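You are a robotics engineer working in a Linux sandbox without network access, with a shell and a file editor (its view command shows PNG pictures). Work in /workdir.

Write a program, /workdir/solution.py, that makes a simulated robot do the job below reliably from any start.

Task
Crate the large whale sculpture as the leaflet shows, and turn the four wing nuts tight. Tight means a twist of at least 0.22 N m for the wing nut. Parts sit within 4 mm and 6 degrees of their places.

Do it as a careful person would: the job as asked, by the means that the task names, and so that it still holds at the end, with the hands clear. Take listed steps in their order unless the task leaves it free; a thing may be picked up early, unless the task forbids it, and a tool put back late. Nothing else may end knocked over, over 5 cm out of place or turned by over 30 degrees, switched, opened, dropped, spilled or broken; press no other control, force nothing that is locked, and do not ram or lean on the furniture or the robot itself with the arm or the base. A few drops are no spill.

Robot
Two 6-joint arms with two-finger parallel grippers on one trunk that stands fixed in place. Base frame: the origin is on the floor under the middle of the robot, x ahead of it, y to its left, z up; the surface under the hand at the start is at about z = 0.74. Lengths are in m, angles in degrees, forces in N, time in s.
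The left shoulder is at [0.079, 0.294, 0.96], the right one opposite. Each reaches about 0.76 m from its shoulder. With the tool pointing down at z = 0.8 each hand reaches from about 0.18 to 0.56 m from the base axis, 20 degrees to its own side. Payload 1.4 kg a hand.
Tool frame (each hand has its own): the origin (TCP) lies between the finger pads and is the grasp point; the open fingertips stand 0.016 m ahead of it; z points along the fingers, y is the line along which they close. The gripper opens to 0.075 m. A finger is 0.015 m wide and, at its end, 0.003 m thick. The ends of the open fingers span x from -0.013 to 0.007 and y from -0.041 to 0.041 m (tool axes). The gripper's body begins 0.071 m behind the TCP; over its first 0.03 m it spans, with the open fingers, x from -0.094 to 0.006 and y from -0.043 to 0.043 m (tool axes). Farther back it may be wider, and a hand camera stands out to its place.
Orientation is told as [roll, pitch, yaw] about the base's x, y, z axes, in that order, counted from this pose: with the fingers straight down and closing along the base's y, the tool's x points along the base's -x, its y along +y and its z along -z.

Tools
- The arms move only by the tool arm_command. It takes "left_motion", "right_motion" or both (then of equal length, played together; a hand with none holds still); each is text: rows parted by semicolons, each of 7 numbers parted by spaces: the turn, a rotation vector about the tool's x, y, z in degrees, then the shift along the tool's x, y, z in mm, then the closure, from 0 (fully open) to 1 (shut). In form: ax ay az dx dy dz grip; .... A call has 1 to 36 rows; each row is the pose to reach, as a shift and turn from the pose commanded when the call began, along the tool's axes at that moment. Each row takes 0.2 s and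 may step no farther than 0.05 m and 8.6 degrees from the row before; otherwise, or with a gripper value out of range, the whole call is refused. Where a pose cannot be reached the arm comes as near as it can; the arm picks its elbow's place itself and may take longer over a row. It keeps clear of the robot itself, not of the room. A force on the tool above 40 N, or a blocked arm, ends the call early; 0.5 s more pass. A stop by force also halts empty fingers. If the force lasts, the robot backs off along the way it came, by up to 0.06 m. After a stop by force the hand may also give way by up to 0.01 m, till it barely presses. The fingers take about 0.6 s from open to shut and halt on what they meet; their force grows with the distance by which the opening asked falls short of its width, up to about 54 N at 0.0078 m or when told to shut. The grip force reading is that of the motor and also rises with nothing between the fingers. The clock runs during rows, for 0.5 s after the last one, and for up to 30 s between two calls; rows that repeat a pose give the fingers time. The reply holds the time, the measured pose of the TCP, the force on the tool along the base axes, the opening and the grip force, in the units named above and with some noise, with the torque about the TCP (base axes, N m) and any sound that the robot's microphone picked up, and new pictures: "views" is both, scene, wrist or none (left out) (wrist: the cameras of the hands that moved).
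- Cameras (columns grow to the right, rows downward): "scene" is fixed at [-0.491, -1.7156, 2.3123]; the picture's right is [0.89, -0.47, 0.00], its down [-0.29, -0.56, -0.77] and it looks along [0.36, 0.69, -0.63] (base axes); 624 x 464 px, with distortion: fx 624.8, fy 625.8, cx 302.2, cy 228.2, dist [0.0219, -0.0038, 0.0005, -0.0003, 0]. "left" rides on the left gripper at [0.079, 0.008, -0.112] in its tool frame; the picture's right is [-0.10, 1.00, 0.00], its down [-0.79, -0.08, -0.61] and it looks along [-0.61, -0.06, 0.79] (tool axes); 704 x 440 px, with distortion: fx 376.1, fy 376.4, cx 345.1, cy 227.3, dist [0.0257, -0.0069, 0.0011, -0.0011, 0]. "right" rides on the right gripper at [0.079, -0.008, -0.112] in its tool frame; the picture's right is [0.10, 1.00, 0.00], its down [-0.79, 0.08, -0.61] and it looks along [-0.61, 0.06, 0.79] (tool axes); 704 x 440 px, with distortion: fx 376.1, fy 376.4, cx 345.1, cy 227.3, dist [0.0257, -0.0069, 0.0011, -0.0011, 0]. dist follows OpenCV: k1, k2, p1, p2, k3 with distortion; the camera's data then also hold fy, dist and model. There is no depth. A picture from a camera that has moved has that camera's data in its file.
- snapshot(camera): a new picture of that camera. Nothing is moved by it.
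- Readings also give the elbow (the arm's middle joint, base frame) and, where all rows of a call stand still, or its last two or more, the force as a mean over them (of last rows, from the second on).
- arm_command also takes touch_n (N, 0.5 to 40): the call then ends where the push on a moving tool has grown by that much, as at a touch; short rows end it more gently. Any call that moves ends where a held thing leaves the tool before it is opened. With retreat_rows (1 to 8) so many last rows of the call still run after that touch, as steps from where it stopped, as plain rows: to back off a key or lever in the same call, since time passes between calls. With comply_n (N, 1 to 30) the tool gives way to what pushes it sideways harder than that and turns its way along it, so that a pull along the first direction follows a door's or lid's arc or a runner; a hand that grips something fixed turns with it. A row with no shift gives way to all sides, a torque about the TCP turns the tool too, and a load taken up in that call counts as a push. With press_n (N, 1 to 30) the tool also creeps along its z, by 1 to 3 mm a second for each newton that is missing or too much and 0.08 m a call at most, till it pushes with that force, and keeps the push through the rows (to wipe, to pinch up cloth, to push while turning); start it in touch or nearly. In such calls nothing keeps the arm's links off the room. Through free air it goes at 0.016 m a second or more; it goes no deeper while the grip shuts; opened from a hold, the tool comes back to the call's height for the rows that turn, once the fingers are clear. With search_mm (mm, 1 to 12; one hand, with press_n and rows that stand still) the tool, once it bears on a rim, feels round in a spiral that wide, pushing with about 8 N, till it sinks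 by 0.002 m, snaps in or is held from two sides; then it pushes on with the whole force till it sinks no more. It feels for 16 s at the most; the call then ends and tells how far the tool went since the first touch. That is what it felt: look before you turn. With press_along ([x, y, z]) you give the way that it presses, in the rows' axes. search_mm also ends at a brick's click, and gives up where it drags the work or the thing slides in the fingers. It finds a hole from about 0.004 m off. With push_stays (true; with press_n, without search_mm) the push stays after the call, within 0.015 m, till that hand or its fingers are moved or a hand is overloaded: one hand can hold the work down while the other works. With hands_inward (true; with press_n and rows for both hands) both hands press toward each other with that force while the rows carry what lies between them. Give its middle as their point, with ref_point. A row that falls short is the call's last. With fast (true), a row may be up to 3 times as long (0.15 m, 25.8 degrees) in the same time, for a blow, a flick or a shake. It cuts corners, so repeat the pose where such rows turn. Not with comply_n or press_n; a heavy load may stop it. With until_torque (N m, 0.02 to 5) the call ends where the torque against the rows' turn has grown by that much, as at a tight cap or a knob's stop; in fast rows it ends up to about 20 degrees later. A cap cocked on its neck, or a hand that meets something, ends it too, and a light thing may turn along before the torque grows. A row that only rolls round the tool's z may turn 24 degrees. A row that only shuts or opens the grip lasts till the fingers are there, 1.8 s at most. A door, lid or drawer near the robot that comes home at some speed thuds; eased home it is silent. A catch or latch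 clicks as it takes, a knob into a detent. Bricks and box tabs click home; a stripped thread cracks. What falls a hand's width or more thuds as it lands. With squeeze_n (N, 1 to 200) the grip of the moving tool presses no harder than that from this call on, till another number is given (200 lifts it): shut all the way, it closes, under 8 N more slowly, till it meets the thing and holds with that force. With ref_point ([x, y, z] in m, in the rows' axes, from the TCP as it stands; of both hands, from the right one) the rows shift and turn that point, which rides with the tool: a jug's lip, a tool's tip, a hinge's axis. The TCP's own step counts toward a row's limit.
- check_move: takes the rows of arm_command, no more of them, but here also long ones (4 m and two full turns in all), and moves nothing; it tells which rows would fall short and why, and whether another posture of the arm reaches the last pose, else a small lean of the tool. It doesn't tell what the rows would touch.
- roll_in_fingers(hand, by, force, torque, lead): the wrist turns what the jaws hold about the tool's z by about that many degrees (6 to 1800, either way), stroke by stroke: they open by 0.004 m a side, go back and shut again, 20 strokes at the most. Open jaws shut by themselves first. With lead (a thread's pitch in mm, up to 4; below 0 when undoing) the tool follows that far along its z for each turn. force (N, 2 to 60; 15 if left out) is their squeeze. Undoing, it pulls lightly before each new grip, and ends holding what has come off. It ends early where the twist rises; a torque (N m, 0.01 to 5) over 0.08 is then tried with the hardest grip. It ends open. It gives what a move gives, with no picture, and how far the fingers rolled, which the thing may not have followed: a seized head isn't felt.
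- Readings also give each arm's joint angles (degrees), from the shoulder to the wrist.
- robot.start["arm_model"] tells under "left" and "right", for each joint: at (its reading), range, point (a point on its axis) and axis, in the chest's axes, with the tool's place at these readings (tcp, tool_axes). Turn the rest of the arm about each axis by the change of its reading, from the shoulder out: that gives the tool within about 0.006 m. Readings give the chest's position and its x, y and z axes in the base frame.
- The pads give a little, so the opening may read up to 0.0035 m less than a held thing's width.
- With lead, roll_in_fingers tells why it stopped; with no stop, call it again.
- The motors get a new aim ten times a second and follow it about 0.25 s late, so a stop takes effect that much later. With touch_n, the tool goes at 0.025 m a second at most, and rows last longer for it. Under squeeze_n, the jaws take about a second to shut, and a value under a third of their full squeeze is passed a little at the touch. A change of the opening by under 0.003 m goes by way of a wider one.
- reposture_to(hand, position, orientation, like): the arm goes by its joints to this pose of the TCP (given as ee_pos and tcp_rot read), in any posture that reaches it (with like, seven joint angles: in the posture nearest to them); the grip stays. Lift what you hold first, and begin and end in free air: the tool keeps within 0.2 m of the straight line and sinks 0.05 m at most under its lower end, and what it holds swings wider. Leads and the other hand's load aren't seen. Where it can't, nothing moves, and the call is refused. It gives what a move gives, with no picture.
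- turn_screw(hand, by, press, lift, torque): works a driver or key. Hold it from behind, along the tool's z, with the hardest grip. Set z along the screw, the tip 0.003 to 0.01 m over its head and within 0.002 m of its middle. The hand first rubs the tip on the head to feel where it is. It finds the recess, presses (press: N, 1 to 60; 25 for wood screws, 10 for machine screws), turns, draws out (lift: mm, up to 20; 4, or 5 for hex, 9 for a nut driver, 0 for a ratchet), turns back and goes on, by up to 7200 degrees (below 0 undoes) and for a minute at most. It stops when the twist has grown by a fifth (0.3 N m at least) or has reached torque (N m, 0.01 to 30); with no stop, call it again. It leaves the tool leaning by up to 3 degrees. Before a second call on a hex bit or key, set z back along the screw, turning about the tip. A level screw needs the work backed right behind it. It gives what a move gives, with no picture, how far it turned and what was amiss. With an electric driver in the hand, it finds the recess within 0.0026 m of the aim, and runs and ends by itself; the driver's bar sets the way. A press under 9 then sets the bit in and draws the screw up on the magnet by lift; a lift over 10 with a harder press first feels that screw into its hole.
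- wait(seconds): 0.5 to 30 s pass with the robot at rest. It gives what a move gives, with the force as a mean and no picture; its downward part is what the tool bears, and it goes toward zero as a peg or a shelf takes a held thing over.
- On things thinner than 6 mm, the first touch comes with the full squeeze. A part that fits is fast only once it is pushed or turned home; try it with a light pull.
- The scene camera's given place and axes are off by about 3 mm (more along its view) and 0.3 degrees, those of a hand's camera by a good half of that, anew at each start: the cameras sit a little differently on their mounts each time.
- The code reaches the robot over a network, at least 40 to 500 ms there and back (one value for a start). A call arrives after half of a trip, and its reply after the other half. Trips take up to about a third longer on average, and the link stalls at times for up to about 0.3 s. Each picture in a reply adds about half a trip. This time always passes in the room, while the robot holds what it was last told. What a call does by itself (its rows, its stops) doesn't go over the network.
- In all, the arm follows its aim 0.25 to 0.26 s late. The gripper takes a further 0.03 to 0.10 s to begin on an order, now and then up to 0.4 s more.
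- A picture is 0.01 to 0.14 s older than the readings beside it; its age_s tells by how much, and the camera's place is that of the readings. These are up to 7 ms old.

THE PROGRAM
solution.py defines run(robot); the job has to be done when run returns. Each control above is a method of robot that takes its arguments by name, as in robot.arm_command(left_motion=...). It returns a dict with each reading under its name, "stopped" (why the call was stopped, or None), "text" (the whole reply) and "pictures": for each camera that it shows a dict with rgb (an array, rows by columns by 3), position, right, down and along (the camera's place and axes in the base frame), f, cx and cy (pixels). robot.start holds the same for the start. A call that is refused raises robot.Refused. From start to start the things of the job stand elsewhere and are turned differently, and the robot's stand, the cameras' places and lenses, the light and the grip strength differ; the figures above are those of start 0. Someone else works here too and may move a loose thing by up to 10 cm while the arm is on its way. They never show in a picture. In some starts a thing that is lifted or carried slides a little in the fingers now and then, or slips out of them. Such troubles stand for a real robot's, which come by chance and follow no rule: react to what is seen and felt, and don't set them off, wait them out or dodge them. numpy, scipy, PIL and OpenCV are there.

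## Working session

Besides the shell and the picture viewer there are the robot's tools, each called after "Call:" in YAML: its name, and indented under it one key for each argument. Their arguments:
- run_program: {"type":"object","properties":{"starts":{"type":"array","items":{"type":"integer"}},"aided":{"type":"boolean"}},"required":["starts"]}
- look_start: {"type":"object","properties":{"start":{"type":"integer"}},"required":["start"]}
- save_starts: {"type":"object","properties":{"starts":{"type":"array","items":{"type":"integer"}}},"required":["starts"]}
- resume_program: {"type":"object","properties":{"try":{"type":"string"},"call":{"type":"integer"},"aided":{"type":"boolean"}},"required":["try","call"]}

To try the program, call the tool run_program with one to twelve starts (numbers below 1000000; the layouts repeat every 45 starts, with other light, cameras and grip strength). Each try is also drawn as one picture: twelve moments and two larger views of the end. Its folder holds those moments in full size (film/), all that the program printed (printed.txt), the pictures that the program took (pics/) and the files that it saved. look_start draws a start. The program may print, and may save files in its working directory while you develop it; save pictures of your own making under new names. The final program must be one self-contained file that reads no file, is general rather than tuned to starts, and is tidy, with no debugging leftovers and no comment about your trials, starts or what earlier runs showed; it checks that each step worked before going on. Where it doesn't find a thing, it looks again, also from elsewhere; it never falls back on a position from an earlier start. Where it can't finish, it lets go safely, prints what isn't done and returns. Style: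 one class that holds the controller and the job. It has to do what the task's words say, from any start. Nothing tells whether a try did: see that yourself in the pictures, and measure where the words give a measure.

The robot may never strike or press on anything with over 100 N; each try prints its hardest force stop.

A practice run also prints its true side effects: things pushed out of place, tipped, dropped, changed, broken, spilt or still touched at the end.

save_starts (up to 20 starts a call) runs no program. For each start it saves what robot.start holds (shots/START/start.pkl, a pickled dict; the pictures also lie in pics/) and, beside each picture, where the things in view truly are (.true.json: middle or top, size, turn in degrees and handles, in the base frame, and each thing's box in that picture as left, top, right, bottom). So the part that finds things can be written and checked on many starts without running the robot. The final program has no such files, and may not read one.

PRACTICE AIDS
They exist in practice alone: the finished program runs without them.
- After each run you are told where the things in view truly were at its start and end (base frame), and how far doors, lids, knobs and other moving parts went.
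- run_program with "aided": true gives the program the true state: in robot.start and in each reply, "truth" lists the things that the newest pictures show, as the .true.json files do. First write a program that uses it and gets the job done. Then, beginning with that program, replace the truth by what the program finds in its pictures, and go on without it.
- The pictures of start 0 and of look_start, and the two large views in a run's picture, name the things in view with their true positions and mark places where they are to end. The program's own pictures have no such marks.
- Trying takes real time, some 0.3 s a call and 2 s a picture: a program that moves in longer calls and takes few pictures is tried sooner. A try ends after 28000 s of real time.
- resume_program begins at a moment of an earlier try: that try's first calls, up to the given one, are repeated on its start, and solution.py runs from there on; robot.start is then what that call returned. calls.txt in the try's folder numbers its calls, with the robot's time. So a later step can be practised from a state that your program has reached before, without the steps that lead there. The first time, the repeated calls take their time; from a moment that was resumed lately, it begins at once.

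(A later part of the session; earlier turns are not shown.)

```bash
cd /workdir && sed -n 351,700p src/g_job.py
```

```text
        best = max(fits, key=lambda f: f.share * f.seen / (f.seen + 100))
        return best.seen > 200 and self.track(view, self.base, 0.6, best.T).found

    # ------------------------------------------------------------ keeping clear

    def balls(self, arm, q, width, held=False):
        """Balls that cover the hand and forearm at the readings q, with points on what the hand holds."""
        frames = self.frames(arm, q)
        local, radii = spread_hand(arm.balls, width)
        if held and arm.held:
            shape = arm.held.part.shape
            skin = np.vstack([*shape.corners, shape.edges[::3, :3]])
            local, radii = np.vstack([local, apply(arm.held.T, skin)]), np.r_[radii, np.zeros(len(skin))]
        middles, more = arm_balls(arm.side, frames)
        return np.concatenate([apply(frames[6], local), middles], -2), np.r_[radii, more]

    def clearance(self, arm, q, width, scenery, held=False, beside=None):
        """The least gap, up to 40 mm, between the arm and anything else, for each posture in q.
        beside holds the postures of the other arm to reckon with, if not its present one."""
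        middles, radii = self.balls(arm, q, width, held)
        gaps = gaps_to([(self.room, pose()), (self.stand, self.root(arm)), *scenery], middles, radii, 40 * MM)
        gaps = np.minimum(gaps, middles[..., 2] - TABLE * MM - radii + 1 * MM).min(-1)
        other = self.other(arm)
        others, sizes = self.balls(other, np.atleast_2d(other.q if beside is None else beside), other.width, True)
        mine, its = (radii > 7 * MM) | (radii < 2 * MM), (sizes > 7 * MM) | (sizes < 2 * MM)
        apart = cdist(others[:, its].reshape(-1, 3), middles[..., mine, :].reshape(-1, 3)) - np.tile(sizes[its], len(others))[:, None]
        return np.minimum(gaps, (apart.min(0).reshape(*gaps.shape, -1) - radii[mine]).min(-1) - 20 * MM)

    def obstacles(self, *but):
        return self.scenery(*but, *[a.held for a in self.arms if a.held])

    # ------------------------------------------------------------ moving

    def send(self, arm, aims, grip=None, **options):
        """Sends joint aims as rows. Returns why the motion was stopped, if it was."""
        arm.grip = arm.grip if grip is None else grip
        poses, before = chain(arm.side, np.array(aims))[6], arm.q
        while len(poses):
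            steps = offset(arm.aim, poses[:36])
            turned = np.cumsum(norm(offset(np.concatenate([[arm.aim], poses[:len(steps) - 1]]), poses[:36])[:, 3:]))
            steps = steps[turned < 175 * DEG]
            rows = np.c_[steps[:, 3:] / DEG, steps[:, :3] / MM, np.full(len(steps), arm.grip)]
            text = ";".join(" ".join(f"{v:.3f}" for v in row) for row in rows)
            reply = self.call("arm_command", **{arm.name + "_motion": text}, **options)
            stopped = reply["stopped"] or ("out of reach" in reply["text"] and "it fell short")
            if stopped:
                arm.aim = chain(arm.side, arm.q + arm.sag)[6]
                return stopped
            arm.aim, poses = poses[len(steps) - 1], poses[len(steps):]
        return None

    def aim_of(self, arm):
        return joints_for(arm.side, arm.aim)

    def follow(self, arm, path, pace=45 * MM, grip=None, hold=0, **options):
        """Goes along a path of readings, at most pace a row."""
        path = np.vstack([arm.q, path])
        poses = chain(arm.side, path)[6]
        steps = offset(poses[:-1], poses[1:])
        pace = np.broadcast_to(pace, len(path))[1:]
        turns = np.maximum(norm(steps[:, 3:]), np.abs(np.diff(path, axis=0)).max(1))
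        time = np.r_[0, np.cumsum(np.maximum(norm(steps[:, :3]) / pace, turns / (pace / MM * 0.11 + 2) / DEG))]
        count = max(1, int(np.ceil(time[-1] + min(time[-1] // 2, 2))))
        marks = np.cumsum(np.minimum(np.minimum(np.arange(1, count + 1), np.arange(count, 0, -1)), 3))
        rows = np.stack([np.interp(marks / marks[-1] * time[-1], time, joint) for joint in path.T], 1)
        rows[-1] = path[-1]
        return self.drive(arm, rows, grip, hold, **options)

    def drive(self, arm, rows, grip=None, hold=0, push=None, wait=False, **options):
        """Goes through readings, one a row, aiming ahead of each joint by what its friction holds it back.
        push holds the force and torque, about the TCP, that the hand is to bear on something with in each row.
        With wait, the fingers are set before the arm moves."""
        aims, first, way = [], arm.q, np.clip((self.aim_of(arm) - arm.q - arm.sag) / FRICTION, -1, 1)
        for last, q in zip([first, *rows], rows):
            way = np.where(np.abs(q - last) > 0.04 * DEG, np.sign(q - last), 0.7 * way if len(rows) == 1 else way)
            aims.append(q + arm.sag + FRICTION * way)
        if push is not None:
            for k, wrench in enumerate(np.broadcast_to(push, (len(rows), 6))):
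                frames = self.frames(arm, rows[k])
                aims[k] = aims[k] + (wrench.reshape(2, 3) @ frames[6][:3, :3]).ravel() @ jacobian(arm.side, frames) / STIFFNESS
        aims = self.within_limits(arm, aims + aims[-1:] * hold, 3 if options.get("fast") else 1)
        stopped = self.send(arm, [self.aim_of(arm)] * wait + aims, grip, **options)
        if push is None and not stopped:
            self.learn_sag(arm, np.where(np.abs(arm.q - first) > 0.15 * DEG, way, np.nan))
        return stopped

    def within_limits(self, arm, aims, stride):
        """The aims, with more of them where a step would be too long for one row."""
        result, last = [], self.aim_of(arm)
        for q in aims:
            q = within_range(arm.side, q)
            step = offset(chain(arm.side, last)[6], chain(arm.side, q)[6])
            count = int(max(norm(step[:3]) / (48 * MM), norm(step[3:]) / (8.3 * DEG)) / stride) + 1
            result += [last + (q - last) * (k + 1) / count for k in range(count)]
            last = q
        return result

    def learn_sag(self, arm, way):
        """What is left of the aim's lead beside friction is the load's doing."""
        lead = self.aim_of(arm) - arm.q
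        moving = np.where(np.isnan(way), arm.sag, lead - FRICTION * np.nan_to_num(way))
        arm.sag = np.clip(arm.sag + 0.4 * (moving - arm.sag), lead - 1.5 * FRICTION, lead + 1.5 * FRICTION).clip(-1.5 * DEG, 1.5 * DEG)

    def line(self, arm, goal, start=None):
        """The readings along the straight way of the tool to a goal."""
        start = self.tool(arm) if start is None else start
        step = offset(start, goal)
        count = 2 + int(max(norm(step[:3]) / (8 * MM), norm(step[3:]) / (4 * DEG)))
        return self.readings_for(arm, nudge(start, np.outer(np.arange(1, count + 1) / count, step)))

    def slide(self, arm, goal, pace=15 * MM, **options):
        return self.follow(arm, self.line(arm, goal), pace, **options)

    def settle(self, arm, goal, within, point=(0, 0, 0), tries=5):
        """Corrects the tool till a point that rides with it is within so many metres of where it belongs."""
        for attempt in range(tries + 1):
            miss = norm((apply(self.tool(arm), point) - apply(goal, point)) * (1, 1, 0.5))
            if miss < within or attempt == tries:
                return miss
            self.follow(arm, self.readings_for(arm, goal), 6 * MM)

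    def set_opening(self, arm, width, **options):
        return self.send(arm, [self.aim_of(arm)], float(np.clip(1 - width / OPEN, 0, 1)), **options)

    def raised(self, arm, q):
        """Postures above and behind q through which the arm may come to it or leave it."""
        T, result = self.tool(arm, q), []
        inward = unit((self.frames(arm, q)[0][:3, 3] - T[:3, 3]) * (1, 1, 0))
        for height in (T[2, 3] + 0.05, T[2, 3] + 0.11, 0.27):
            tries = shifted(T, EZ * max(height - T[2, 3], 0.02) + np.outer(np.arange(-2, 12) * 0.02, inward))
            postures = self.readings_for(arm, tries)
            costs = strain(postures) + np.abs(np.arange(-2, 12)) * 0.15
            if np.isfinite(costs.min()):
                result.append(postures[costs.argmin()])
        return result

    def escape(self, arm, q, width, scenery):
        """Small steps from the readings q toward open space."""
        ways = unit([(x, y, z) for x in (-1, 0, 1) for y in (-1, 0, 1) for z in (0, 1, 3) if x or y or z]) * 0.021
        path, gap = [q], self.clearance(arm, q, width, scenery, True)
        while gap < 25 * MM and len(path) < 7:
            tries = self.readings_for(arm, shifted(self.tool(arm, path[-1]), np.multiply.outer((1 / 3, 2 / 3, 1), ways)))
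            gaps = self.clearance(arm, tries, width, scenery, True)
            usable = np.isfinite(strain(tries[-1])) & (gaps.min(0) > gap - 1 * MM)
            if not usable.any():
                break
            best = np.where(usable, gaps.mean(0) + 0.3 * ways[:, 2], -np.inf).argmax()
            path, gap = path + [tries[-1, best]], gaps[-1, best]
        return path

    def route(self, arm, goal, width):
        """The shortest of some ways through joint space that keeps clear, with the gap at each of its steps."""
        scenery, start = self.obstacles(), arm.q
        ends = self.tool(arm, np.array([start, goal]))[:, :3, 3]
        gaps_at_ends = self.clearance(arm, np.array([start, goal]), width, scenery, True)
        known = {}

        def leg(a, b):
            key = (a.tobytes(), b.tobytes())
            if key not in known:
                count = 2 + int(max(np.abs(b - a).max() / (3 * DEG), norm(np.subtract(*self.tool(arm, np.array([a, b]))[:, :3, 3])) / 0.012))
                path = a + np.outer(np.arange(1, count + 1) / count, b - a)
                gaps = self.clearance(arm, path, width, scenery, True)
                away = norm(self.tool(arm, path)[:, None, :3, 3] - ends)
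                wanted = np.minimum((gaps_at_ends - 3 * MM + 0.2 * away).min(1), 28 * MM)
                known[key] = (path, gaps, (gaps - wanted).min())
            return known[key]

        middles = [np.radians([a, 5, 75, 75, 90, a]) for a in (0, 30)]
        options = []
        for end in (start, goal):
            out = self.escape(arm, end, width, scenery)
            options.append([first + more for first in [[end]] + [out] * (len(out) > 1)
                            for more in [[]] + [[q] for q in self.raised(arm, first[-1])]])
        ways = [a + m + b[::-1] for a in options[0] for b in options[1] for m in [[]] + [[q] for q in middles]]
        ways.sort(key=lambda way: norm(np.diff(way, axis=0) * (1, 1, 1, 0.6, 0.5, 0.3)).sum() + 0.05 * len(way))
        best = None
        for way in ways:
            legs = []
            for a, b in zip(way, way[1:]):
                legs.append(leg(a, b))
                if best and legs[-1][2] <= best[0]:
                    break
            else:
                best = (min(l[2] for l in legs), np.vstack([l[0] for l in legs]), np.concatenate([l[1] for l in legs]))
                if best[0] >= 0:
                    break
        if best[0] < 0 and best[2].min() < min(4 * MM, gaps_at_ends.min() - 3 * MM):
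            raise RuntimeError("there is no clear way for the " + arm.name + " arm")
        return best[1], best[2]

    def make_room(self, arm, postures):
        """Parks the other arm if it is in the way of these postures."""
        near, parked = (self.clearance(arm, postures, OPEN, [], True, beside) for beside in (None, PARKED))
        if (near < np.minimum(parked, 15 * MM)).any():
            self.park(self.other(arm))

    def travel(self, arm, goal, width=None, hold=0):
        """Goes to the readings goal by a clear way, slowly where it is narrow."""
        if goal is not PARKED:
            self.make_room(arm, goal)
        try:
            path, gaps = self.route(arm, goal, max(arm.width, width or 0))
        except RuntimeError:
            if goal is PARKED or self.parked(self.other(arm)):
                raise
            self.park(self.other(arm))
            path, gaps = self.route(arm, goal, max(arm.width, width or 0))
        grip = None if width is None else 1 - width / OPEN
        pace = np.clip(8 * MM + 1.1 * np.r_[gaps[0], gaps], 12 * MM, 45 * MM)
        stopped = self.follow(arm, path, pace, grip, hold)
        if stopped:
            raise RuntimeError(f"the {arm.name} arm was stopped on its way: {stopped}")

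    @staticmethod
    def parked(arm):
        return np.abs(PARKED - arm.q).max() < 4 * DEG

    def park(self, arm):
        """Folds the arm out of the way at its own side."""
        if not self.parked(arm):
            self.travel(arm, PARKED)

    def vantage(self, arm, points, ranges, slant, beside=None):
        """The best posture, or None, from which the camera sees these points; slant gives the cost of each line of sight."""
        target, other = points.mean(0), self.other(arm)
        heading = np.arctan2(*(target - self.frames(arm)[0][:3, 3])[1::-1])
        turns = np.array([tool_turn(heading / DEG + yaw, tilt) for yaw in range(-105, 106, 15) for tilt in range(-20, 56, 10)])
        ray = arm.mount[:3, :3] @ unit([*((np.array((345, 95)) - arm.lens.c) / arm.lens.f), 1])
        tries = np.concatenate([pose(target - turns @ (arm.mount[:3, 3] + r * ray), turns) for r in ranges])
        postures = np.vstack([arm.q, self.readings_for(arm, tries)])
        postures = postures[np.isfinite(strain(postures))]
        cameras = self.tool(arm, postures) @ arm.mount
        sights = target - cameras[:, :3, 3]
        costs = (strain(postures) + slant(unit(sights)) + 0.1 * norm(postures - arm.q) + 0.2 * (norm(postures - arm.q) > 0)
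                 + 4 * np.maximum(norm(sights) - ranges[0], 0))
        shown = self.sight(arm, cameras, points) > 0
        order = np.argsort(costs + 4 * (1 - shown.mean(1)))[:120]
        order = order[self.clearance(arm, postures[order], 0.02, self.obstacles(), True, beside) > 25 * MM]
        middles, radii = self.balls(other, other.q if beside is None else np.atleast_2d(beside)[-1], other.width)
        for k in order:
            eye = cameras[k, :3, 3]
            rays = unit(points - eye)
            along = np.clip((middles - eye) @ rays.T, 0, norm(points - eye))
            shown[k] &= (norm(middles[:, None] - eye - along[..., None] * rays) > radii[:, None] + 3 * MM).all(0)
            for shape, T in self.obstacles():
                shown[k] &= ~hidden(shape, apply(inv(T), eye), apply(inv(T), points))
        order = order[shown[order].any(1)]
        return postures[min(order, key=lambda k: costs[k] + 4 * (1 - shown[k].mean()))] if len(order) else None

    def look_at(self, arm, points, ranges):
        """Takes the camera to a good place above some points; the view, or None if there is no such place."""
        goal = self.vantage(arm, np.atleast_2d(points), ranges, lambda sights: 4 * (1 + sights[:, 2]), PARKED)
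        if goal is None:
            return None
        self.park(self.other(arm))
        self.travel(arm, goal, None if arm.held else 0.0)
        return self.picture(arm)

    # ------------------------------------------------------------ finding things

    def scan(self, points, wishes):
        """Takes the view that shows the most of the points that are wished for, and lessens the wish for these."""
        options = []
        for arm in self.arms:
            cameras = self.tool(arm, arm.lookouts) @ arm.mount
            some = np.flatnonzero(wishes > 0.02 * wishes.max())[::1 + len(points) // 500]
            gains = self.sight(arm, cameras, points[some]) @ wishes[some]
            way = norm(arm.lookouts - arm.q) + 2.0 * (not self.parked(self.other(arm)))
            options += [(gains[k] / (1 + 0.15 * way[k]), arm, arm.lookouts[k]) for k in np.argsort(-gains)[:60]]
        for _, arm, goal in sorted(options, key=lambda option: -option[0]):
            if self.clearance(arm, goal, 0.0, self.obstacles(), True, PARKED) > 30 * MM:
                self.park(self.other(arm))
                self.travel(arm, goal, None if arm.held else 0.0)
                view = self.picture(arm)
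                self.track(view, self.base)
                view.T = self.tool(arm) @ arm.mount
                shown = np.minimum(2 * self.sight(arm, view.T, points), 1)
                for shape, T in self.scenery():
                    shown[hidden(shape, apply(inv(T), view.T[:3, 3]), apply(inv(T), points))] *= 0.4
                wishes *= 1 - 0.8 * shown
                return view
        raise RuntimeError("no arm can get to a place to look from")

    @staticmethod
    def sight(arm, cameras, points):
        """How well each camera pose shows each point past the shut fingers, from 0 to 1."""
        local = apply(inv(cameras), points)
        steep = (cameras[..., None, 2, 3] - points[:, 2]) / norm(local)
        inside = arm.lens.free[cells(arm.lens, pixels(arm.lens, local))] * (local[..., 2] > 0.05)
        return inside * np.clip(0.36 / norm(local), 0, 1) ** 2 * steep ** 2

    def first_sight(self, arm):
        """Looks for the base, to learn the arm's errors."""
        for x, y, reach in ((0, 0, 0.45), (-0.06, -0.09, 0.45), (0.06, 0.09, 0.45), (0.08, -0.08, 0.35), (-0.08, 0.08, 0.35)):
            view = self.look_at(arm, (x, y, 0), (reach, reach + 0.05, reach - 0.05))
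            if view and self.find_base(view):
                return
        raise RuntimeError("the " + arm.name + " hand's camera does not find the base")

    def survey(self):
        """Looks over the bench till all parts are found."""
        kit, points = self.kit, grid(BENCH, 15 * MM, TABLE * MM + 2 * MM)
        wishes = 1.0 * (distance(kit.base.shape, points) > 0)
        views = []
        for arm in self.arms:
            self.first_sight(arm)
        for looks in (9, 3, 3, 3, 3):
            views += [self.scan(points, wishes) for _ in range(looks)]
            mat = np.any([self.colours(view)["mat"][cells(view, project(view, points))] for view in views], 0)
            self.bench = np.percentile(points[mat, :2], (0.7, 99.3), 0)
            missing = self.identify(views)
            if not missing:
                break
            inside = (np.clip(points[:, :2], *self.bench) == points[:, :2]).all(1)
            free = np.min([distance(shape, apply(inv(T), points)) for shape, T in self.scenery()], 0) > 5 * MM
            wishes = np.where(mat, 0.05, 1) * inside * free * (wishes + 0.05)
        else:
            raise RuntimeError("not found: " + ", ".join(missing))
        for name, (filled, empty) in kit.racks.items():
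            rack = self.of_kind(filled)[0]
            rack.part = empty
            for place in rack_places():
                self.add_thing(getattr(kit, name), rack.T @ place, self.resting(rack.T, 3, 1))

    def identify(self, views):
        """Searches the views for the parts that are not yet known, the large ones first; names those still missing."""
        kit = self.kit
        wanted = [(kit.racks["long"][0], 1), (kit.racks["short"][0], 1), (kit.lid, 1), (kit.whale, 1), (kit.post, 4),
                  (kit.cradle, 2), (kit.nut, 4)]
        for part, count in wanted:
            for rests in (part.rests[:1], part.rests[1:]):
                missing = count - len(self.of_kind(part))
                for fit in self.detect(views, part, rests, self.bench, missing) if missing and rests else ():
                    self.add_thing(part, fit.T, self.resting(fit.T, 3, 2))
        return [part.name for part, count in wanted if len(self.of_kind(part)) < count]

    def of_kind(self, part):
        return [thing for thing in self.things if thing.part is part]
```

```bash
cd /workdir && cat src/h_plan.py
```

```text
    # ------------------------------------------------------------ choosing grasps

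    def reach_costs(self, arm, tools, rise):
        """How awkward it is to hold something at these tool poses, to lift it by rise and to back off from it."""
        costs = np.full(tools.shape[:-2], np.inf)
        wrists = apply(tools, (-0.044, 0, -0.1663))
        some = ((tools[..., 2, 2] < 0.1) & (apply(tools, (0.083, 0, -0.118))[..., 2] > (TABLE + 15) * MM)
                & (norm(wrists - self.frames(arm)[0][:3, 3]) < 0.62))
        some[some] = np.isfinite(strain(joints_for(arm.side, inv(self.root(arm)) @ tools[some]), -12))
        if some.any():
            rise = np.broadcast_to(rise, some.shape)[some]
            poses = np.array([tools[some], shifted(tools[some], np.outer(rise, EZ)), tools[some] @ pose(EZ * -STANDOFF)])
            postures = self.readings_for(arm, poses)
            twisted = np.abs(postures - postures[0]).max((0, 2)) > 60 * DEG
            costs[some] = np.where(twisted, np.inf, strain(postures).max(0) + 0.5 * (1 + tools[some][:, 2, 2]))
        return costs

    def room_costs(self, arm, tools, openings, rise, scenery):
        """How tight it is for the hand at these tool poses, on the way to them and on the way up from them."""
        poses = [tools @ pose(EZ * -back) for back in np.linspace(0, STANDOFF, 4)]
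        poses += [shifted(tools, np.outer(rise * up, EZ)) for up in np.linspace(0, 1, 2 + int(rise.max() / 0.02))[1:]]
        openings = openings - np.where(np.arange(len(poses)) < 4, 0, PLAY)[:, None]
        gaps = self.clearance(arm, self.readings_for(arm, np.array(poses)), openings, scenery, beside=PARKED).min(0)
        return np.where(gaps > 1 * MM, 2 * np.maximum(1 - gaps / (8 * MM), 0) ** 2, np.inf)

    def make_table(self, thing, arms, tools, openings, rise, extra):
        """Choices of a tool pose, in rows and columns; the room for the hand is checked only for the promising ones."""
        arms, openings, rise, extra = (np.broadcast_to(a, tools.shape[:2]) for a in (arms, openings, rise, extra))
        table = Record(thing=thing, arms=arms, tools=tools, openings=openings, rise=rise, costs=extra.copy(),
                       checked=np.zeros(arms.shape, bool))
        for a, arm in enumerate(self.arms):
            own = (arms == a) & np.isfinite(extra)
            table.costs[own] += self.reach_costs(arm, tools[own], rise[own])
        return table

    def cheapest(self, tables, extra=0.0, without=()):
        """The column for which the tables' best rows cost the least together: that cost, the column and those rows."""
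        while True:
            totals = extra + sum(table.costs.min(0) for table in tables)
            columns = np.argsort(totals)[:min(30, np.isfinite(totals).sum())]
            if not len(columns):
                return np.inf, 0, [0] * len(tables)
            rows = [table.costs[:, columns].argmin(0) for table in tables]
            if all(table.checked[row[0], columns[0]] for table, row in zip(tables, rows)):
                return totals[columns[0]], columns[0], [row[0] for row in rows]
            for table, row in zip(tables, rows):
                self.check_room(table, row, columns, without)

    def check_room(self, table, rows, columns, without=()):
        for a, arm in enumerate(self.arms):
            own = (table.arms[rows, columns] == a) & ~table.checked[rows, columns]
            at = rows[own], columns[own]
            if own.any():
                scenery = self.obstacles(table.thing, *without)
                table.costs[at] += self.room_costs(arm, table.tools[at], table.openings[at], table.rise[at], scenery)
                table.checked[at] = True

    def lift_of(self, thing):
        """How far straight up a thing has to be taken to be free."""
        shape, heights = thing.part.shape, np.arange(5, 140, 5) * MM
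        points = apply(self.where(thing), np.vstack([shape.edges[::4, :3], shape.tubes[::4, :3]])) + heights[:, None, None] * EZ
        near = gaps_to(self.scenery(thing), points, 0.0, 5 * MM).min(1) < 4 * MM
        return max(20 * MM, heights[near].max(initial=0) + 8 * MM)

    def ways_out(self, thing):
        """The table for picking a thing up: a row for each skew, a column for each arm and grasp."""
        part, tools, openings, extra = thing.part, [], [], []
        for skew in part.skews:
            G = pose(part.pinches, turn(skew)) @ shifted(part.grasps, -part.pinches)
            opening = np.minimum(part.widths + PLAY + norm(skew) * 0.045, OPEN)
            middles, radii = spread_hand(self.right.balls, opening - 0.5 * PLAY)
            clear = (gaps_to([(part.shape, pose())], apply(G, middles), radii, 1 * MM).min(1) > 0) | (norm(skew) == 0)
            turned = thing.T @ G @ inv(part.grasps)
            if norm(skew) and abs(thing.T[2, :3] @ unit(skew)) > 0.9:
                corners = apply(turned[clear], part.shape.edges[::12, :3])
                clear[clear] = gaps_to(self.obstacles(thing), corners, 0.0, 5 * MM).min(1, initial=1.0) > 2 * MM
            tools.append(thing.T @ G)
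            openings.append(opening)
            extra.append(np.where(clear, norm(skew) * 5 + (norm(skew) > 0), np.inf))
        return self.make_table(thing, np.repeat([0, 1], len(part.grasps)), np.tile(tools, (1, 2, 1, 1)), np.tile(openings, 2),
                               self.lift_of(thing), np.tile(extra + part.costs, 2))

    def ways_in(self, thing, seat):
        """The table for putting a thing in its seat: a row for each pose at which it may be let go."""
        part = thing.part
        turns = about(2, np.arange(0, 180, 15) * DEG) if part is self.kit.nut else [pose()]
        targets, drops = map(np.array, zip(*[(shifted(seat.T, EZ * drop) @ T @ twin, [drop])
                                             for drop in seat.drops for T in turns for twin in part.twins]))
        table = self.make_table(thing, np.repeat([0, 1], len(part.grasps)), np.tile(targets[:, None] @ part.grasps, (1, 2, 1, 1)),
                                np.tile(part.widths + PLAY, 2), seat.rise - drops + 12 * MM,
                                drops / (15 * MM) + (drops > 0) + np.tile(part.costs, 2))
        table.targets = targets
        return table

    def make_move(self, cost, out, row, column, seat, target):
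        return Record(cost=cost, thing=out.thing, arm=self.arms[out.arms[row, column]], opening=out.openings[row, column],
                      reach=inv(out.thing.T) @ out.tools[row, column], grasp=column % len(out.thing.part.grasps),
                      lift=out.rise[row, column], seat=seat, target=target)

    def move_to_seat(self, out, seat, way):
        cost, column, rows = self.cheapest([out, way])
        return self.make_move(cost, out, rows[0], column, seat, way.targets[rows[1]])

    def spots(self, thing):
        """Poses at which the thing could stand for a while, with the cost of each."""
        shape = thing.part.shape
        places = grid(np.array([(self.bench[0, 0] + 0.04, -0.42), (0.2, 0.46)]), 25 * MM, TABLE * MM)
        tries = shifted(about(2, np.arange(0, 360, 15) * DEG), places[:, None]).reshape(-1, 4, 4)
        skin = np.vstack([shape.core[:10], shape.edges[::1 + len(shape.edges) // 40, :3]])
        for points in (skin[:4], skin):
            points = apply(tries, points)
            gaps = np.minimum(gaps_to([(self.room, pose()), *self.obstacles(thing)], points, 0.0, 30 * MM),
                              points[..., 0] - self.bench[0, 0] - 10 * MM).min(1)
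            tries, gaps = tries[gaps > 10 * MM], gaps[gaps > 10 * MM]
        return tries, 1 - gaps / (30 * MM)

    def good_columns(self, table, count=12):
        """For each arm, some well-differing columns of a table that have room for the hand."""
        columns = np.flatnonzero(np.isfinite(table.costs.min(0)))
        for _ in range(3):
            self.check_room(table, table.costs[:, columns].argmin(0), columns)
        costs, grasps = np.where(table.checked, table.costs, np.inf).min(0), table.thing.part.grasps
        return [a * len(grasps) + k for a, own in enumerate(costs.reshape(2, -1)) for k in varied(grasps, own, count)]

    def move_to_spot(self, out, ways, shun=None):
        """The first of two moves to the seats of ways, with the thing put down between them.
        With no ways: a move to where it is easy to reach, and out of the way of the point shun."""
        thing, part = out.thing, out.thing.part
        spots, extra = self.spots(thing)
        firsts = self.good_columns(out)
        halves = [[(column, np.where(out.checked, out.costs, np.inf)[:, column].min()) for column in firsts],
                  [(column, way.costs[:, column].min()) for way in ways for column in self.good_columns(way, 8)]]
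        if not ways:
            halves.pop()
            extra = extra + 8 * np.min([norm(spots[:, :2, 3] - self.frames(arm)[0][:2, 3]) for arm in self.arms], 0)
        if shun is not None:
            extra = extra + np.where(norm(spots[:, :3, 3] - shun) < 0.22, np.inf, 0)
        if not all(halves) or not len(spots):
            return Record(cost=np.inf)
        tables = []
        for half in halves:
            columns, costs = map(np.array, zip(*half))
            arms, grasps = np.divmod(columns, len(part.grasps))
            tables.append(self.make_table(thing, arms[:, None], spots @ part.grasps[grasps, None], part.widths[grasps, None] + PLAY,
                                          20 * MM, (costs + 0.5 * part.costs[grasps])[:, None]))
        cost, spot, rows = self.cheapest(tables, extra)
        column = firsts[rows[0]]
        return self.make_move(cost + 3, out, np.where(out.checked, out.costs, np.inf)[:, column].argmin(), column, None, spots[spot])

    def spot_for(self, arm):
        """A pose on the bench at which the arm can stand the thing that it holds."""
        thing = arm.held
        spots, extra = self.spots(thing)
        spots = np.concatenate([spots @ twin for twin in thing.part.twins])
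        table = self.make_table(thing, int(arm is self.right), self.tool_for(arm, spots)[None], thing.width + PLAY, 20 * MM, 0.0)
        cost, spot, _ = self.cheapest([table], np.tile(extra, len(thing.part.twins)) + norm(spots[:, :3, 3] - self.where(thing)[:3, 3]))
        if not np.isfinite(cost):
            raise RuntimeError("there is no room to put the " + thing.part.name + " down")
        return spots[spot]

    def move_blocker(self, thing):
        """A move that takes away a loose neighbour which keeps the hands from the thing."""
        for other in sorted(self.things, key=lambda other: norm(other.T[:3, 3] - thing.T[:3, 3]))[1:5]:
            if len(other.part.grasps) and not other.seat and np.isfinite(self.cheapest([self.ways_out(thing)], 0, [other])[0]):
                move = self.move_to_spot(self.ways_out(other), [], thing.T[:3, 3])
                if np.isfinite(move.cost):
                    return move
        return Record(cost=np.inf)

    def plan(self, seats):
        """The next move toward filling these seats, which all take the same part."""
        loose = [thing for thing in self.of_kind(seats[0].part) if not thing.seat]
        outs, ways = [self.ways_out(thing) for thing in loose], [self.ways_in(loose[0], seat) for seat in seats]
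        moves = [[self.move_to_seat(out, seat, way) for seat, way in zip(seats, ways)] for out in outs]
        pairs = zip(*linear_sum_assignment([[min(move.cost, 9) for move in row] for row in moves]))
        best = min((moves[i][j] for i, j in pairs), key=lambda move: move.cost)
        if best.cost > 6:
            best = min([best] + [self.move_to_spot(out, ways) for out in outs], key=lambda move: move.cost)
        for out in outs:
            if not np.isfinite(best.cost) and any(np.isfinite(way.costs.min()) for way in ways):
                best = self.move_to_spot(out, []) if np.isfinite(self.cheapest([out])[0]) else self.move_blocker(out.thing)
        best.outs, best.ways = outs, ways
        return best
```

```bash
cd /workdir && cat src/i_carry.py
```

```text
    # ------------------------------------------------------------ picking up

    def loosen(self, thing, cov):
        """Widens the filter's doubt about a thing that may have moved."""
        self.P[thing.at:thing.at + 6, thing.at:thing.at + 6] += cov

    @staticmethod
    def slipping(thing, shift_mm, turn_deg):
        """The covariance of a held thing's sliding between the pads."""
        A = adjoint(inv(thing.T) @ pose(apply(thing.T, thing.pinch)))
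        return A @ spread(np.array([1, 0.1, 1]) * shift_mm, np.array([0.1, 1, 0.1]) * turn_deg) @ A.T

    def look(self, arm, thing):
        """Takes a picture and corrects the filter by the base and by what is seated near the thing."""
        view = self.picture(arm)
        self.track(view, self.base)
        marks = [t for t in self.things if t.seat and among(t.part, (self.kit.post, self.kit.lid)) and t is not thing]
        for mark in sorted(marks, key=lambda t: norm(t.T[:3, 3] - self.where(thing)[:3, 3]))[:2]:
            self.track(view, mark)
        return view

    def search(self, views, thing, cov, guesses=()):
        """Searches the views widely for a thing, round where it is thought to be and round other guesses.
        The filter then follows the pose that they bear out best; tells whether that is a sure find."""
        shape, others, fits = thing.part.shape, self.scenery(thing), []
        for view in views:
            view.T = self.tool(view.arm) @ view.arm.mount
        masks = [view.free & 1 - self.cover(view, thing) for view in views]
        cov = cov + spread(0.3, 0.1)
        for T in [self.where(thing), *guesses]:
            starts = [T] + [climb(lambda tries, blur: self.support(views, shape, tries, blur, masks), T, cov * size, blurs)[0]
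                            for size, blurs in ((0.2, (4, 2, 1)), (1, (8, 4, 2, 1)), (1, (4, 2, 1)))]
            for start in starts:
                fit = fit_shape(views, shape, T, cov, others, (3, 2, 2), start)
                step = offset(T, fit.T)
                fit.merit = fit.share * fit.seen / (fit.seen + 10) - 0.005 * step @ np.linalg.solve(cov, step)
                fits.append(fit)
        best = max(fits, key=lambda fit: fit.merit)
        if best.share < 0.6 or best.seen < 10:
            return False
        self.reset(thing, inv(self.tool(thing.arm)) @ best.T if thing.arm else best.T, cov, thing.arm)
        return self.agree([self.track(view, thing, start=self.where(thing)) for view in views])

    @staticmethod
    def agree(fits):
        """Whether some view has found the thing and none that shows it well has failed to."""
        return any(fit.found for fit in fits) and all(fit.share > 0.68 or fit.seen < 25 for fit in fits)

    def check_bench(self, view, but):
        """Marks the loose things that ought to be in the view and are not."""
        for thing in self.things:
            if len(thing.part.grasps) and thing is not but and not thing.seat and not thing.arm:
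                if norm(thing.T[:3, 3] - view.T[:3, 3]) < 0.35:
                    fit = self.track(view, thing)
                    thing.lost = not fit.found if fit.found or fit.seen > 40 and fit.share < 0.4 else thing.lost

    def pick(self, move):
        """Comes to the thing in two looks, grips it and lifts it."""
        arm, thing, part = move.arm, move.thing, move.thing.part
        first = thing.T
        self.make_room(arm, self.readings_for(arm, np.array([shifted(first @ move.reach, EZ * up) for up in (0, move.lift)])))
        near = first @ move.reach @ pose(EZ * -STANDOFF)
        far = self.readings_for(arm, shifted(near @ pose(np.outer((-0.05, -0.025, 0), EZ)), EZ * 0.04))
        for q in far[np.isfinite(strain(far)) & (self.clearance(arm, far, OPEN, self.obstacles()) > 15 * MM)][:1]:
            self.travel(arm, q, OPEN)
            view = self.look(arm, thing)
            self.loosen(thing, self.resting(thing.T, 1, 1))
            fit = self.track(view, thing)
            self.check_bench(view, thing)
            thing.lost = not fit.found and fit.seen > 10
            if any(t.lost and norm(t.T[:3, 3] - first[:3, 3]) < 0.2 for t in self.things):
                raise RuntimeError("something near the " + part.name + " has moved")
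        self.travel(arm, self.readings_for(arm, thing.T @ move.reach @ pose(EZ * -STANDOFF)), move.opening)
        view = self.look(arm, thing)
        self.loosen(thing, self.resting(thing.T, 0.3, 0.3))
        thing.lost = not self.track(view, thing).found
        if thing.lost:
            raise RuntimeError("the " + part.name + " is not where it was")
        goal = thing.T @ move.reach
        self.settle(arm, goal @ pose(EZ * -STANDOFF), 2.5 * MM, tries=1)
        if self.slide(arm, goal, 10 * MM) or self.settle(arm, goal, 0.8 * MM, tries=2) > 5 * MM:
            self.slide(arm, goal @ pose(EZ * -STANDOFF))
            thing.lost = True
            raise RuntimeError("the hand met something on its way to the " + part.name)
        self.grip(arm, thing, move.grasp)
        self.check_width(arm)
        self.slide(arm, shifted(self.tool(arm), EZ * move.lift), 12 * MM)
        self.check_hold(arm, 1.0, 2.0)

    def grip(self, arm, thing, k):
        """Shuts the fingers, which square the thing between them."""
        part, seen = thing.part, inv(self.tool(arm)) @ thing.T
        self.set_opening(arm, 0.0)
        planned, thing.pinch, thing.width = inv(part.grasps[k]), part.pinches[k], part.widths[k]
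        shift = (apply(seen, thing.pinch) - apply(planned, thing.pinch)) * (1, 0, 1)
        thing.seat, arm.held = None, thing
        self.reset(thing, shifted(planned, shift), spread(0.4, 0.6), arm)
        self.loosen(thing, self.slipping(thing, 0.6, 1.0))

    def check_width(self, arm):
        if arm.width < arm.held.width * 0.75 - 2 * MM:
            thing = self.drop_claim(arm)
            thing.lost = True
            raise RuntimeError("the " + thing.part.name + " is not in the fingers")

    def check_hold(self, arm, shift_mm, turn_deg, cameras=None):
        """Makes sure that the arm still holds its thing, and sees how it now sits in the fingers."""
        thing, views = arm.held, [self.look(camera, arm.held) for camera in cameras or [arm]]
        self.check_width(arm)
        self.loosen(thing, self.slipping(thing, shift_mm, turn_deg))
        return self.agree([self.track(view, thing) for view in views]) or self.search(views, thing, self.slipping(thing, 4, 8))

    def drop_claim(self, arm):
        """The thing that the arm held is taken to stay where it is now."""
        thing, T = arm.held, self.where(arm.held)
        arm.held = None
        self.reset(thing, T, spread(1.0, 1.0))
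        return thing

    # ------------------------------------------------------------ putting down

    @staticmethod
    def tool_for(arm, T):
        """The tool's pose that puts the held thing at T."""
        return T @ inv(arm.held.T)

    def post_helper(self, arm, T, tools):
        """Brings the other hand's camera to where it sees the held thing at T from the side, clear of these tool poses.
        Gives the arms whose cameras then show the thing."""
        helper, shape, beside = self.other(arm), arm.held.part.shape, self.readings_for(arm, tools)
        points = apply(T, shape.middle + (shape.half + 2 * MM) * CUBE)
        points[:, 2] = np.clip(points[:, 2], points[:, 2].min() + 6 * MM, points[:, 2].min() + 30 * MM)
        own = unit(points.mean(0) - apply(tools[-1], arm.mount[:3, 3]))
        goal = None if arm.held.part is self.kit.nut else self.vantage(
            helper, points, (0.2, 0.25, 0.31, 0.38, 0.46),
            lambda sights: 1.5 * (sights @ own) ** 2 + 3 * (sights[:, 2] + 0.55) ** 2, np.vstack([arm.q, beside]))
        if goal is None:
            self.make_room(arm, beside)
            return [arm]
        if norm(goal - helper.q) > 0:
            self.travel(helper, goal, 0.0)
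        return [helper, arm]

    def is_slat(self, part):
        return among(part, (self.kit.long, self.kit.short))

    def true_seat(self, seat):
        """A slat's place is between the grooves of its two posts, as they stand."""
        if not self.is_slat(seat.part):
            return seat.T
        ends = []
        for sign in (-1, 1):
            end = apply(seat.T, EX * sign * seat.part.shape.half[0])
            post = min(self.of_kind(self.kit.post), key=lambda t: norm(t.T[:2, 3] - end[:2]))
            grooves = apply(post.T, np.array([(x, y, z) for x, y in ((11, 0), (0, 11)) for z in (0, 95)]) * MM)
            ends.append(min(grooves, key=lambda p: norm(p - (*end[:2], POST_TOP * MM))))
        along = ends[1] - ends[0]
        return pose((*np.mean(ends, 0)[:2], seat.T[2, 3]), turn(EZ * np.arctan2(along[1], along[0])))

    def bear_down(self, arm, poses, forces):
        """Takes the held thing through poses, one a row, bearing down on its middle with these forces."""
        tools, down = self.tool_for(arm, poses), np.outer(forces, -EZ)
        lever = apply(poses, arm.held.part.shape.middle) - tools[:, :3, 3]
        if self.drive(arm, self.readings_for(arm, tools), push=np.c_[down, np.cross(lever, down)]):
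            raise RuntimeError("the " + arm.name + " arm was stopped with the " + arm.held.part.name)

    def enter(self, arm, seat, way, cameras):
        """Feeds the held thing into the mouth of its seat; way is its pose there relative to the seat.
        The joints stick and slip by more than the parts' play, so the thing is set down lightly till it goes in.
        A slat goes into one groove first, and is then let down into the other."""
        thing, slat, lead = arm.held, self.is_slat(seat.part), np.zeros(3)
        half = seat.part.shape.half[0] if seat.part is not self.kit.nut else 3 * MM
        ends = np.outer((-half, half), EX)

        def mouth():
            return shifted(self.true_seat(seat), EZ * seat.rise)

        def misses():
            return apply(inv(mouth()) @ self.where(thing) @ inv(way), ends) - ends

        def tipped(heights, along=0.0):
            """The thing's poses with its two ends at these heights over the mouth, in millimetres."""
            tips = turn(np.outer(heights @ (1, -1), EY) * MM / (2 * half))
            return mouth() @ pose((np.outer(heights.mean(1), EZ) + along * EX) * MM, tips) @ way

        postures = self.readings_for(arm, self.tool_for(arm, tipped(np.array([(4, 12), (12, 4)]))))
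        first = int(strain(postures, -30).argmin())
        self.slide(arm, self.tool_for(arm, tipped(np.array([(5, 5)]))[0]), 6 * MM)
        self.check_hold(arm, 0.15, 0.15, cameras)
        for attempt in range(30):
            miss = misses()
            self.note(arm, "peck", miss)
            inside = (miss[:, 2] < -1.8 * MM) & (np.abs(miss[:, 1]) < 3.5 * MM) & (np.abs(miss[:, 0]) < 5 * MM)
            if inside.all():
                return
            if not slat:
                aim, along, high, low = [0, 1], 0, (4, 4), (-3, -3)
            elif inside.any():
                first = int(inside.argmax())
                aim, along, high, low = [1 - first], 1.5, (-6, 3), (-8, -5)
            else:
                aim, along, high, low = [first], -2, (4, 12), (-5, 3)
            shares = np.array([0, 0, 0.2, 0.4, 0.6, 0.75, 0.9, 1, 1])
            heights = (high + np.outer(shares, np.subtract(low, high)))[:, ::1 - 2 * first]
            aside = turn(EZ * 2.4 * attempt) @ EX * 0.3 * MM * np.sqrt(max(attempt - 2, 0) % 14)
            poses = shifted(tipped(heights, along * (2 * first - 1)), mouth()[:3, :3] @ (aside + lead))
            poses[0] = shifted(self.where(thing), EZ * max(3 * MM - miss[aim, 2].min(), 0) * (1 if len(aim) > slat * inside.any() else 0.5))
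            self.bear_down(arm, poses, np.clip(2.5 * shares - 1.5, 0, 1) * (0.5 if slat else 3))
            if slat or misses()[:, 2].mean() < -1.5 * MM or attempt % 3 == 2:
                self.check_hold(arm, 0.5, 1.0, cameras)
            lead = np.clip(lead - 0.35 * (misses()[aim].mean(0) - aside) * (not slat, 1, 0), -3 * MM, 3 * MM)
        raise RuntimeError("the " + thing.part.name + " does not go into its place")

    def note(self, *arguments):
        pass

    def let_go(self, arm):
        """Opens the fingers a little and draws them back."""
        self.set_opening(arm, arm.held.width + 0.7 * PLAY)
        self.drop_claim(arm)
        self.slide(arm, self.tool(arm) @ pose(EZ * -STANDOFF), 10 * MM)

    def put_in(self, arm, seat, target):
        """Carries the held thing to its seat and lets it go there."""
        thing, middle = arm.held, seat.part.shape.middle
        drop = (apply(target, middle) - apply(seat.T, middle))[2]
        way = inv(seat.T) @ shifted(target, -drop * EZ)
        mouth = shifted(seat.T @ way, EZ * seat.rise)
        hover, low = self.tool_for(arm, shifted(mouth, EZ * 12 * MM)), self.tool_for(arm, target)
        cameras = self.post_helper(arm, mouth, np.array([low, low @ pose(EZ * -STANDOFF), hover]))
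        self.travel(arm, self.readings_for(arm, hover))
        cameras = [camera for camera in cameras if camera is arm or not self.parked(camera)]
        self.check_hold(arm, 1.5, 3.0, cameras)
        if seat.part is self.kit.whale:
            self.slide(arm, self.tool_for(arm, shifted(target, EZ * 6 * MM)), 6 * MM)
            self.check_hold(arm, 0.3, 0.5, cameras)
        else:
            self.enter(arm, seat, way, cameras)
        top = (apply(self.where(thing), middle) - apply(seat.T, middle))[2]
        heights = np.r_[np.linspace(top, drop, 2 + int(abs(top - drop) / (5 * MM)))[1:], drop, drop, drop]
        forces = np.r_[np.zeros(len(heights) - 3), 1.5, 3, 3] * (drop < 1 * MM)
        self.bear_down(arm, shifted(self.true_seat(seat) @ way, np.outer(heights, EZ)), forces)
        self.note(arm, "bottom", offset(seat.T @ way, self.where(thing)).reshape(2, 3) * [[1], [MM / DEG]])
        if seat.part is self.kit.nut:
            way = self.start_thread(arm, seat, way)
        self.let_go(arm)
        self.confirm(thing, seat, way, cameras)

    def confirm(self, thing, seat, way, cameras):
        """Sees where a thing that was let go has come to rest, and counts its seat as filled if that is the place."""
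        for other in self.of_kind(self.kit.post) if self.is_slat(thing.part) else ():
            self.loosen(other, spread(0.3, 0.5))
        views, place = [self.look(camera, thing) for camera in cameras], seat.T @ way
        thing.lost = not self.search(views, thing, spread(2.0, 3.0), [place])
        self.note(cameras[-1], "left", offset(place, thing.T).reshape(2, 3) * [[1], [MM / DEG]])
        if not thing.lost and self.sits(thing, seat):
            self.reset(thing, thing.T, spread(0.3, 0.3))
            thing.seat, seat.thing = seat, thing

    def sits(self, thing, seat):
        """Whether the thing is at the seat's place, in any of its poses that look alike."""
        part, T = thing.part, thing.T
        if part is self.kit.nut:
            return norm(T[:2, 3] - seat.T[:2, 3]) < 2.5 * MM and T[2, 3] < seat.T[2, 3] + 2.5 * MM and T[2, 2] > 0.97
        turned = min(norm(offset(seat.T @ twin, T)[3:]) for twin in part.twins)
        return norm(apply(T, part.shape.middle) - apply(seat.T, part.shape.middle)) < 3.2 * MM and turned < seat.slant

    def put_down(self, arm, target):
        """Stands the held thing on the bench."""
        thing = arm.held
        self.travel(arm, self.readings_for(arm, self.tool_for(arm, shifted(target, EZ * 20 * MM))))
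        self.check_hold(arm, 1.5, 3.0)
        self.slide(arm, self.tool_for(arm, shifted(target, EZ * 3 * MM)), 8 * MM)
        self.slide(arm, self.tool_for(arm, shifted(target, EZ * -2 * MM)), 3 * MM, push=0.0, hold=1)
        self.note(arm, "down", offset(target, self.where(thing)).reshape(2, 3) * [[1], [MM / DEG]])
        self.let_go(arm)
        self.reset(thing, pose((*thing.T[:2, 3], target[2, 3]), target[:3, :3]), self.resting(target, 2, 2))
        thing.lost = not self.track(self.look(arm, thing), thing).found

    def carry(self, move):
        self.pick(move)
        if move.seat:
            self.put_in(move.arm, move.seat, move.target)
        else:
            self.put_down(move.arm, move.target)
```

```bash
cd /workdir && cat src/j_nuts.py src/k_run.py; ls runs/016_start8
```

```text
    # ------------------------------------------------------------ the wing nuts

    def start_thread(self, arm, seat, way):
        """Gives the held nut a first turn on its rod, as far as the hand can go; gives its new pose relative to the seat."""
        ways = about(2, np.arange(0, 91, 6) * -DEG) @ way
        postures = self.readings_for(arm, self.tool_for(arm, seat.T @ ways))
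        usable = np.isfinite(strain(postures)) & (self.clearance(arm, postures, 0.05, self.obstacles()) > 1.5 * MM)
        count = max(np.cumprod(usable).sum(), 1)
        self.bear_down(arm, seat.T @ ways[:count], np.full(count, 3.0))
        return ways[count - 1]

    def plan_stroke(self, nut):
        """The arm that can turn the nut farthest in one grip, and its tool's poses over the nut's foot, clockwise."""
        yaws, best = about(2, np.arange(240, -241, -5) * DEG), (-np.inf, None, None)
        for arm in self.arms:
            for tilt in range(-10, 61, 5):
                R = tool_turn(0, tilt)
                lowest = apply(pose(R=R), np.array([(6.5, 0, 16), (-5, 0, 16)]) * MM)[:, 2].min()
                tools = yaws @ pose(-(R @ (-1.5, 0, 10)) * (MM, MM, 0) + EZ * (3 * MM - lowest), R)
                postures = np.array([self.readings_for(arm, shifted(tools, (*nut.seat.T[:2, 3], z * MM))) for z in NUT_TRAVEL])
                costs = strain(postures, 3).max(0)
                usable = np.isfinite(costs)
                if usable.any():
                    usable[usable] = self.clearance(arm, postures[1, usable], AROUND_NUT, self.obstacles(nut), beside=PARKED) > 2 * MM
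                for first in np.flatnonzero(usable):
                    last = first + np.cumprod(usable[first:first + 37]).sum()
                    worth = 5 * (last - first) - 0.1 * abs(tilt) - 8 * costs[first:last].max()
                    best = max(best, (worth, arm, tools[first:last]), key=lambda option: option[0])
        if best[1] is None or len(best[2]) < 12:
            raise RuntimeError("no hand can turn one of the nuts")
        return best[1:]

    def see_nut(self, arm, nut):
        """Finds the turn and the height of a nut on its rod; tells whether it is there."""
        view = self.look(arm, nut)
        view.T = self.tool(arm) @ arm.mount
        heights = np.arange(NUT_TRAVEL[1] - 1, NUT_TRAVEL[0] + 3)
        tries = np.array([flat(*nut.seat.T[:2, 3] / MM, z, yaw) for z in heights for yaw in range(0, 180, 5)])
        scores = self.support([view], nut.part.shape, tries, 2)
        self.reset(nut, tries[scores.argmax()], spread(np.array([0.4, 0.4, 1.5]), np.array([1.0, 1.0, 6])))
        return self.track(view, nut).found

    def twist(self, arm, nut):
        """The torque with which the hand turns the nut clockwise, as the motors tell it."""
        return arm.torque[2] + np.cross(self.tool(arm)[:3, 3] - nut.seat.T[:3, 3], arm.force)[2]

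    def screw_down(self, seat):
        """Turns a nut down its rod, stroke by stroke, and tight."""
        nut = seat.thing
        arm, tools = self.plan_stroke(nut)
        height, idle = float(np.clip(nut.T[2, 3] / MM, *NUT_TRAVEL[::-1])), []

        def stroke():
            return shifted(tools, (*seat.T[:2, 3], height * MM))

        def place():
            return int(norm(offset(self.tool(arm), stroke())[:, 3:]).argmin())

        def sweep(last, **options):
            count = 2 + abs(last - place()) * 5 // 13
            poses = stroke()[np.linspace(place(), last, count).round().astype(int)]
            return self.drive(arm, self.readings_for(arm, poses), fast=True, **options)

        self.make_room(arm, self.readings_for(arm, stroke()))
        nears = self.readings_for(arm, stroke() @ pose(EZ * -STANDOFF))
        start = (strain(nears, -30) + np.linspace(0, 1, len(nears))).argmin()
        self.travel(arm, nears[start], AROUND_NUT)
        self.see_nut(arm, nut)
        self.slide(arm, stroke()[start], 10 * MM)
        try:
            for count in range(3000 // len(tools) // 5 + 20):
                if sweep(0, grip=1 - AROUND_NUT / OPEN, wait=True):
                    raise RuntimeError("the hand was stopped beside a nut")
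                if count % 4 == 3 and self.see_nut(arm, nut):
                    height = max((height + nut.T[2, 3] / MM) / 2, NUT_TRAVEL[1])
                stopped = sweep(len(tools) - 1, grip=1.0, wait=True, push=np.r_[-2 * EZ * (height > 104), 0, 0, 0], until_torque=0.3)
                self.note(arm, "stroke %.1f %.2f %s" % (height, self.twist(arm, nut), stopped), offset(stroke()[place()], self.tool(arm)).reshape(2, 3) * [[1], [MM / DEG]])
                if arm.width < 8 * MM:
                    seat.thing, nut.seat, nut.lost = None, None, True
                    raise RuntimeError("a nut has come off its rod")
                if not stopped:
                    idle.append(self.twist(arm, nut))
                    height = max(height - PITCH * len(tools) * 5 / 360, NUT_TRAVEL[1])
                elif self.tighten(arm, nut, stroke()[place() + 1:], TIGHT + max(np.median(idle or [0.1]), 0.05)):
                    break
            else:
                raise RuntimeError("a nut turns without getting tight")
        finally:
            self.set_opening(arm, AROUND_NUT)
            self.slide(arm, self.tool(arm) @ pose(EZ * -STANDOFF), 10 * MM)
        seen = self.see_nut(arm, nut)
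        self.note(arm, "tight", nut.T[None, :3, 3])
        if seen and nut.T[2, 3] > (NUT_TRAVEL[1] + 2.5) * MM:
            raise RuntimeError("a nut binds before it is down")
        seat.done = True

    def tighten(self, arm, nut, tools, wanted):
        """Turns the gripped nut on through these tool poses till the twist stays above what is wanted."""
        for T in tools:
            self.drive(arm, [self.readings_for(arm, T)], hold=1, push=0.0)
            self.note(arm, "twist %.2f of %.2f" % (self.twist(arm, nut), wanted), offset(T, self.tool(arm)).reshape(2, 3) * [[1], [MM / DEG]])
            if self.twist(arm, nut) > wanted:
                self.call("wait", seconds=0.5)
                if self.twist(arm, nut) > wanted - 0.05:
                    return True
        return False

    # ------------------------------------------------------------ the job

    def refind(self):
        """Searches for the things that are not where they were thought to be: near that place first, then everywhere."""
        points = grid(self.bench, 15 * MM, TABLE * MM + 2 * MM)
        for thing in [t for t in self.things if t.lost]:
            was, views = thing.T[:3, 3].copy(), []
            self.reset(thing, pose(EZ * -1), spread(1, 1))
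            wishes = np.exp(-(norm(points[:, :2] - was[:2]) / 0.11) ** 2)
            for reach in (0.14, 0.2, 0.3, 1.0, 1.0):
                views += [self.scan(points, wishes) for _ in range(2 if reach < 1 else 4)]
                area = np.clip(was[:2] + [[-reach], [reach]], *self.bench)
                found = [fit for rests in (thing.part.rests[:1], thing.part.rests[1:]) if rests
                         for fit in self.detect(views, thing.part, rests, area)]
                if found:
                    T = max(found, key=lambda fit: fit.merit).T
                    self.reset(thing, T, self.resting(T, 3, 2))
                    thing.lost = False
                    break
                wishes = wishes + 0.3 * (norm(points[:, :2] - was[:2]) < 1.5 * reach)
            else:
                raise RuntimeError("the " + thing.part.name + " cannot be found again")

    def free_hands(self):
        """Stands whatever a hand still holds on the bench."""
        for arm in self.arms:
            if arm.held:
                self.check_hold(arm, 1.5, 3.0)
                self.slide(arm, shifted(self.tool(arm), EZ * self.lift_of(arm.held)), 8 * MM)
                self.put_down(arm, self.spot_for(arm))

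    def advance(self, seats):
        """One move toward finishing these seats."""
        self.free_hands()
        self.refind()
        loose_nuts = [seat for seat in seats if seat.thing and seat.part is self.kit.nut]
        if loose_nuts:
            return self.screw_down(loose_nuts[0])
        move = self.plan([seat for seat in seats if seat.part is seats[0].part])
        if not np.isfinite(move.cost):
            raise RuntimeError("no hand can bring a " + seats[0].part.name + " to its place")
        self.carry(move)
        if move.seat and move.seat.thing:
            move.seat.done = move.seat.part is not self.kit.nut

    def do_step(self, name):
        seats, troubles = self.steps[name], 0
        for _ in range(4 * len(seats) + 8):
            left = [seat for seat in seats if not seat.done]
            if not left:
                return
            try:
                self.advance(left)
            except (RuntimeError, self.robot.Refused) as trouble:
                print(f"{name}: {trouble}")
                troubles += 1
                if troubles > 7:
                    break
        raise RuntimeError(f"the {name} could not be put right")

    def do_job(self):
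        try:
            self.survey()
            for name in self.steps:
                self.do_step(name)
        except (RuntimeError, self.robot.Refused) as trouble:
            print("Giving up:", trouble)
        self.stand_clear()
        left = [name for name, seats in self.steps.items() if not all(seat.done for seat in seats)]
        print("Not done: " + ", ".join(left) if left else "The whale is crated and the four wing nuts are tight.")

    def stand_clear(self):
        """Puts down what the hands hold and folds the arms away."""
        for action in (self.free_hands, lambda: self.park(self.left), lambda: self.park(self.right)):
            try:
                action()
            except (RuntimeError, self.robot.Refused) as trouble:
                print("Standing clear:", trouble)


def run(robot):
    Crater(robot).do_job()
calls.txt
ck_end_289.pkl
ck_low_286.pkl
film
film.png
log.pkl
pics
printed.txt
solution.py
trace.txt
```

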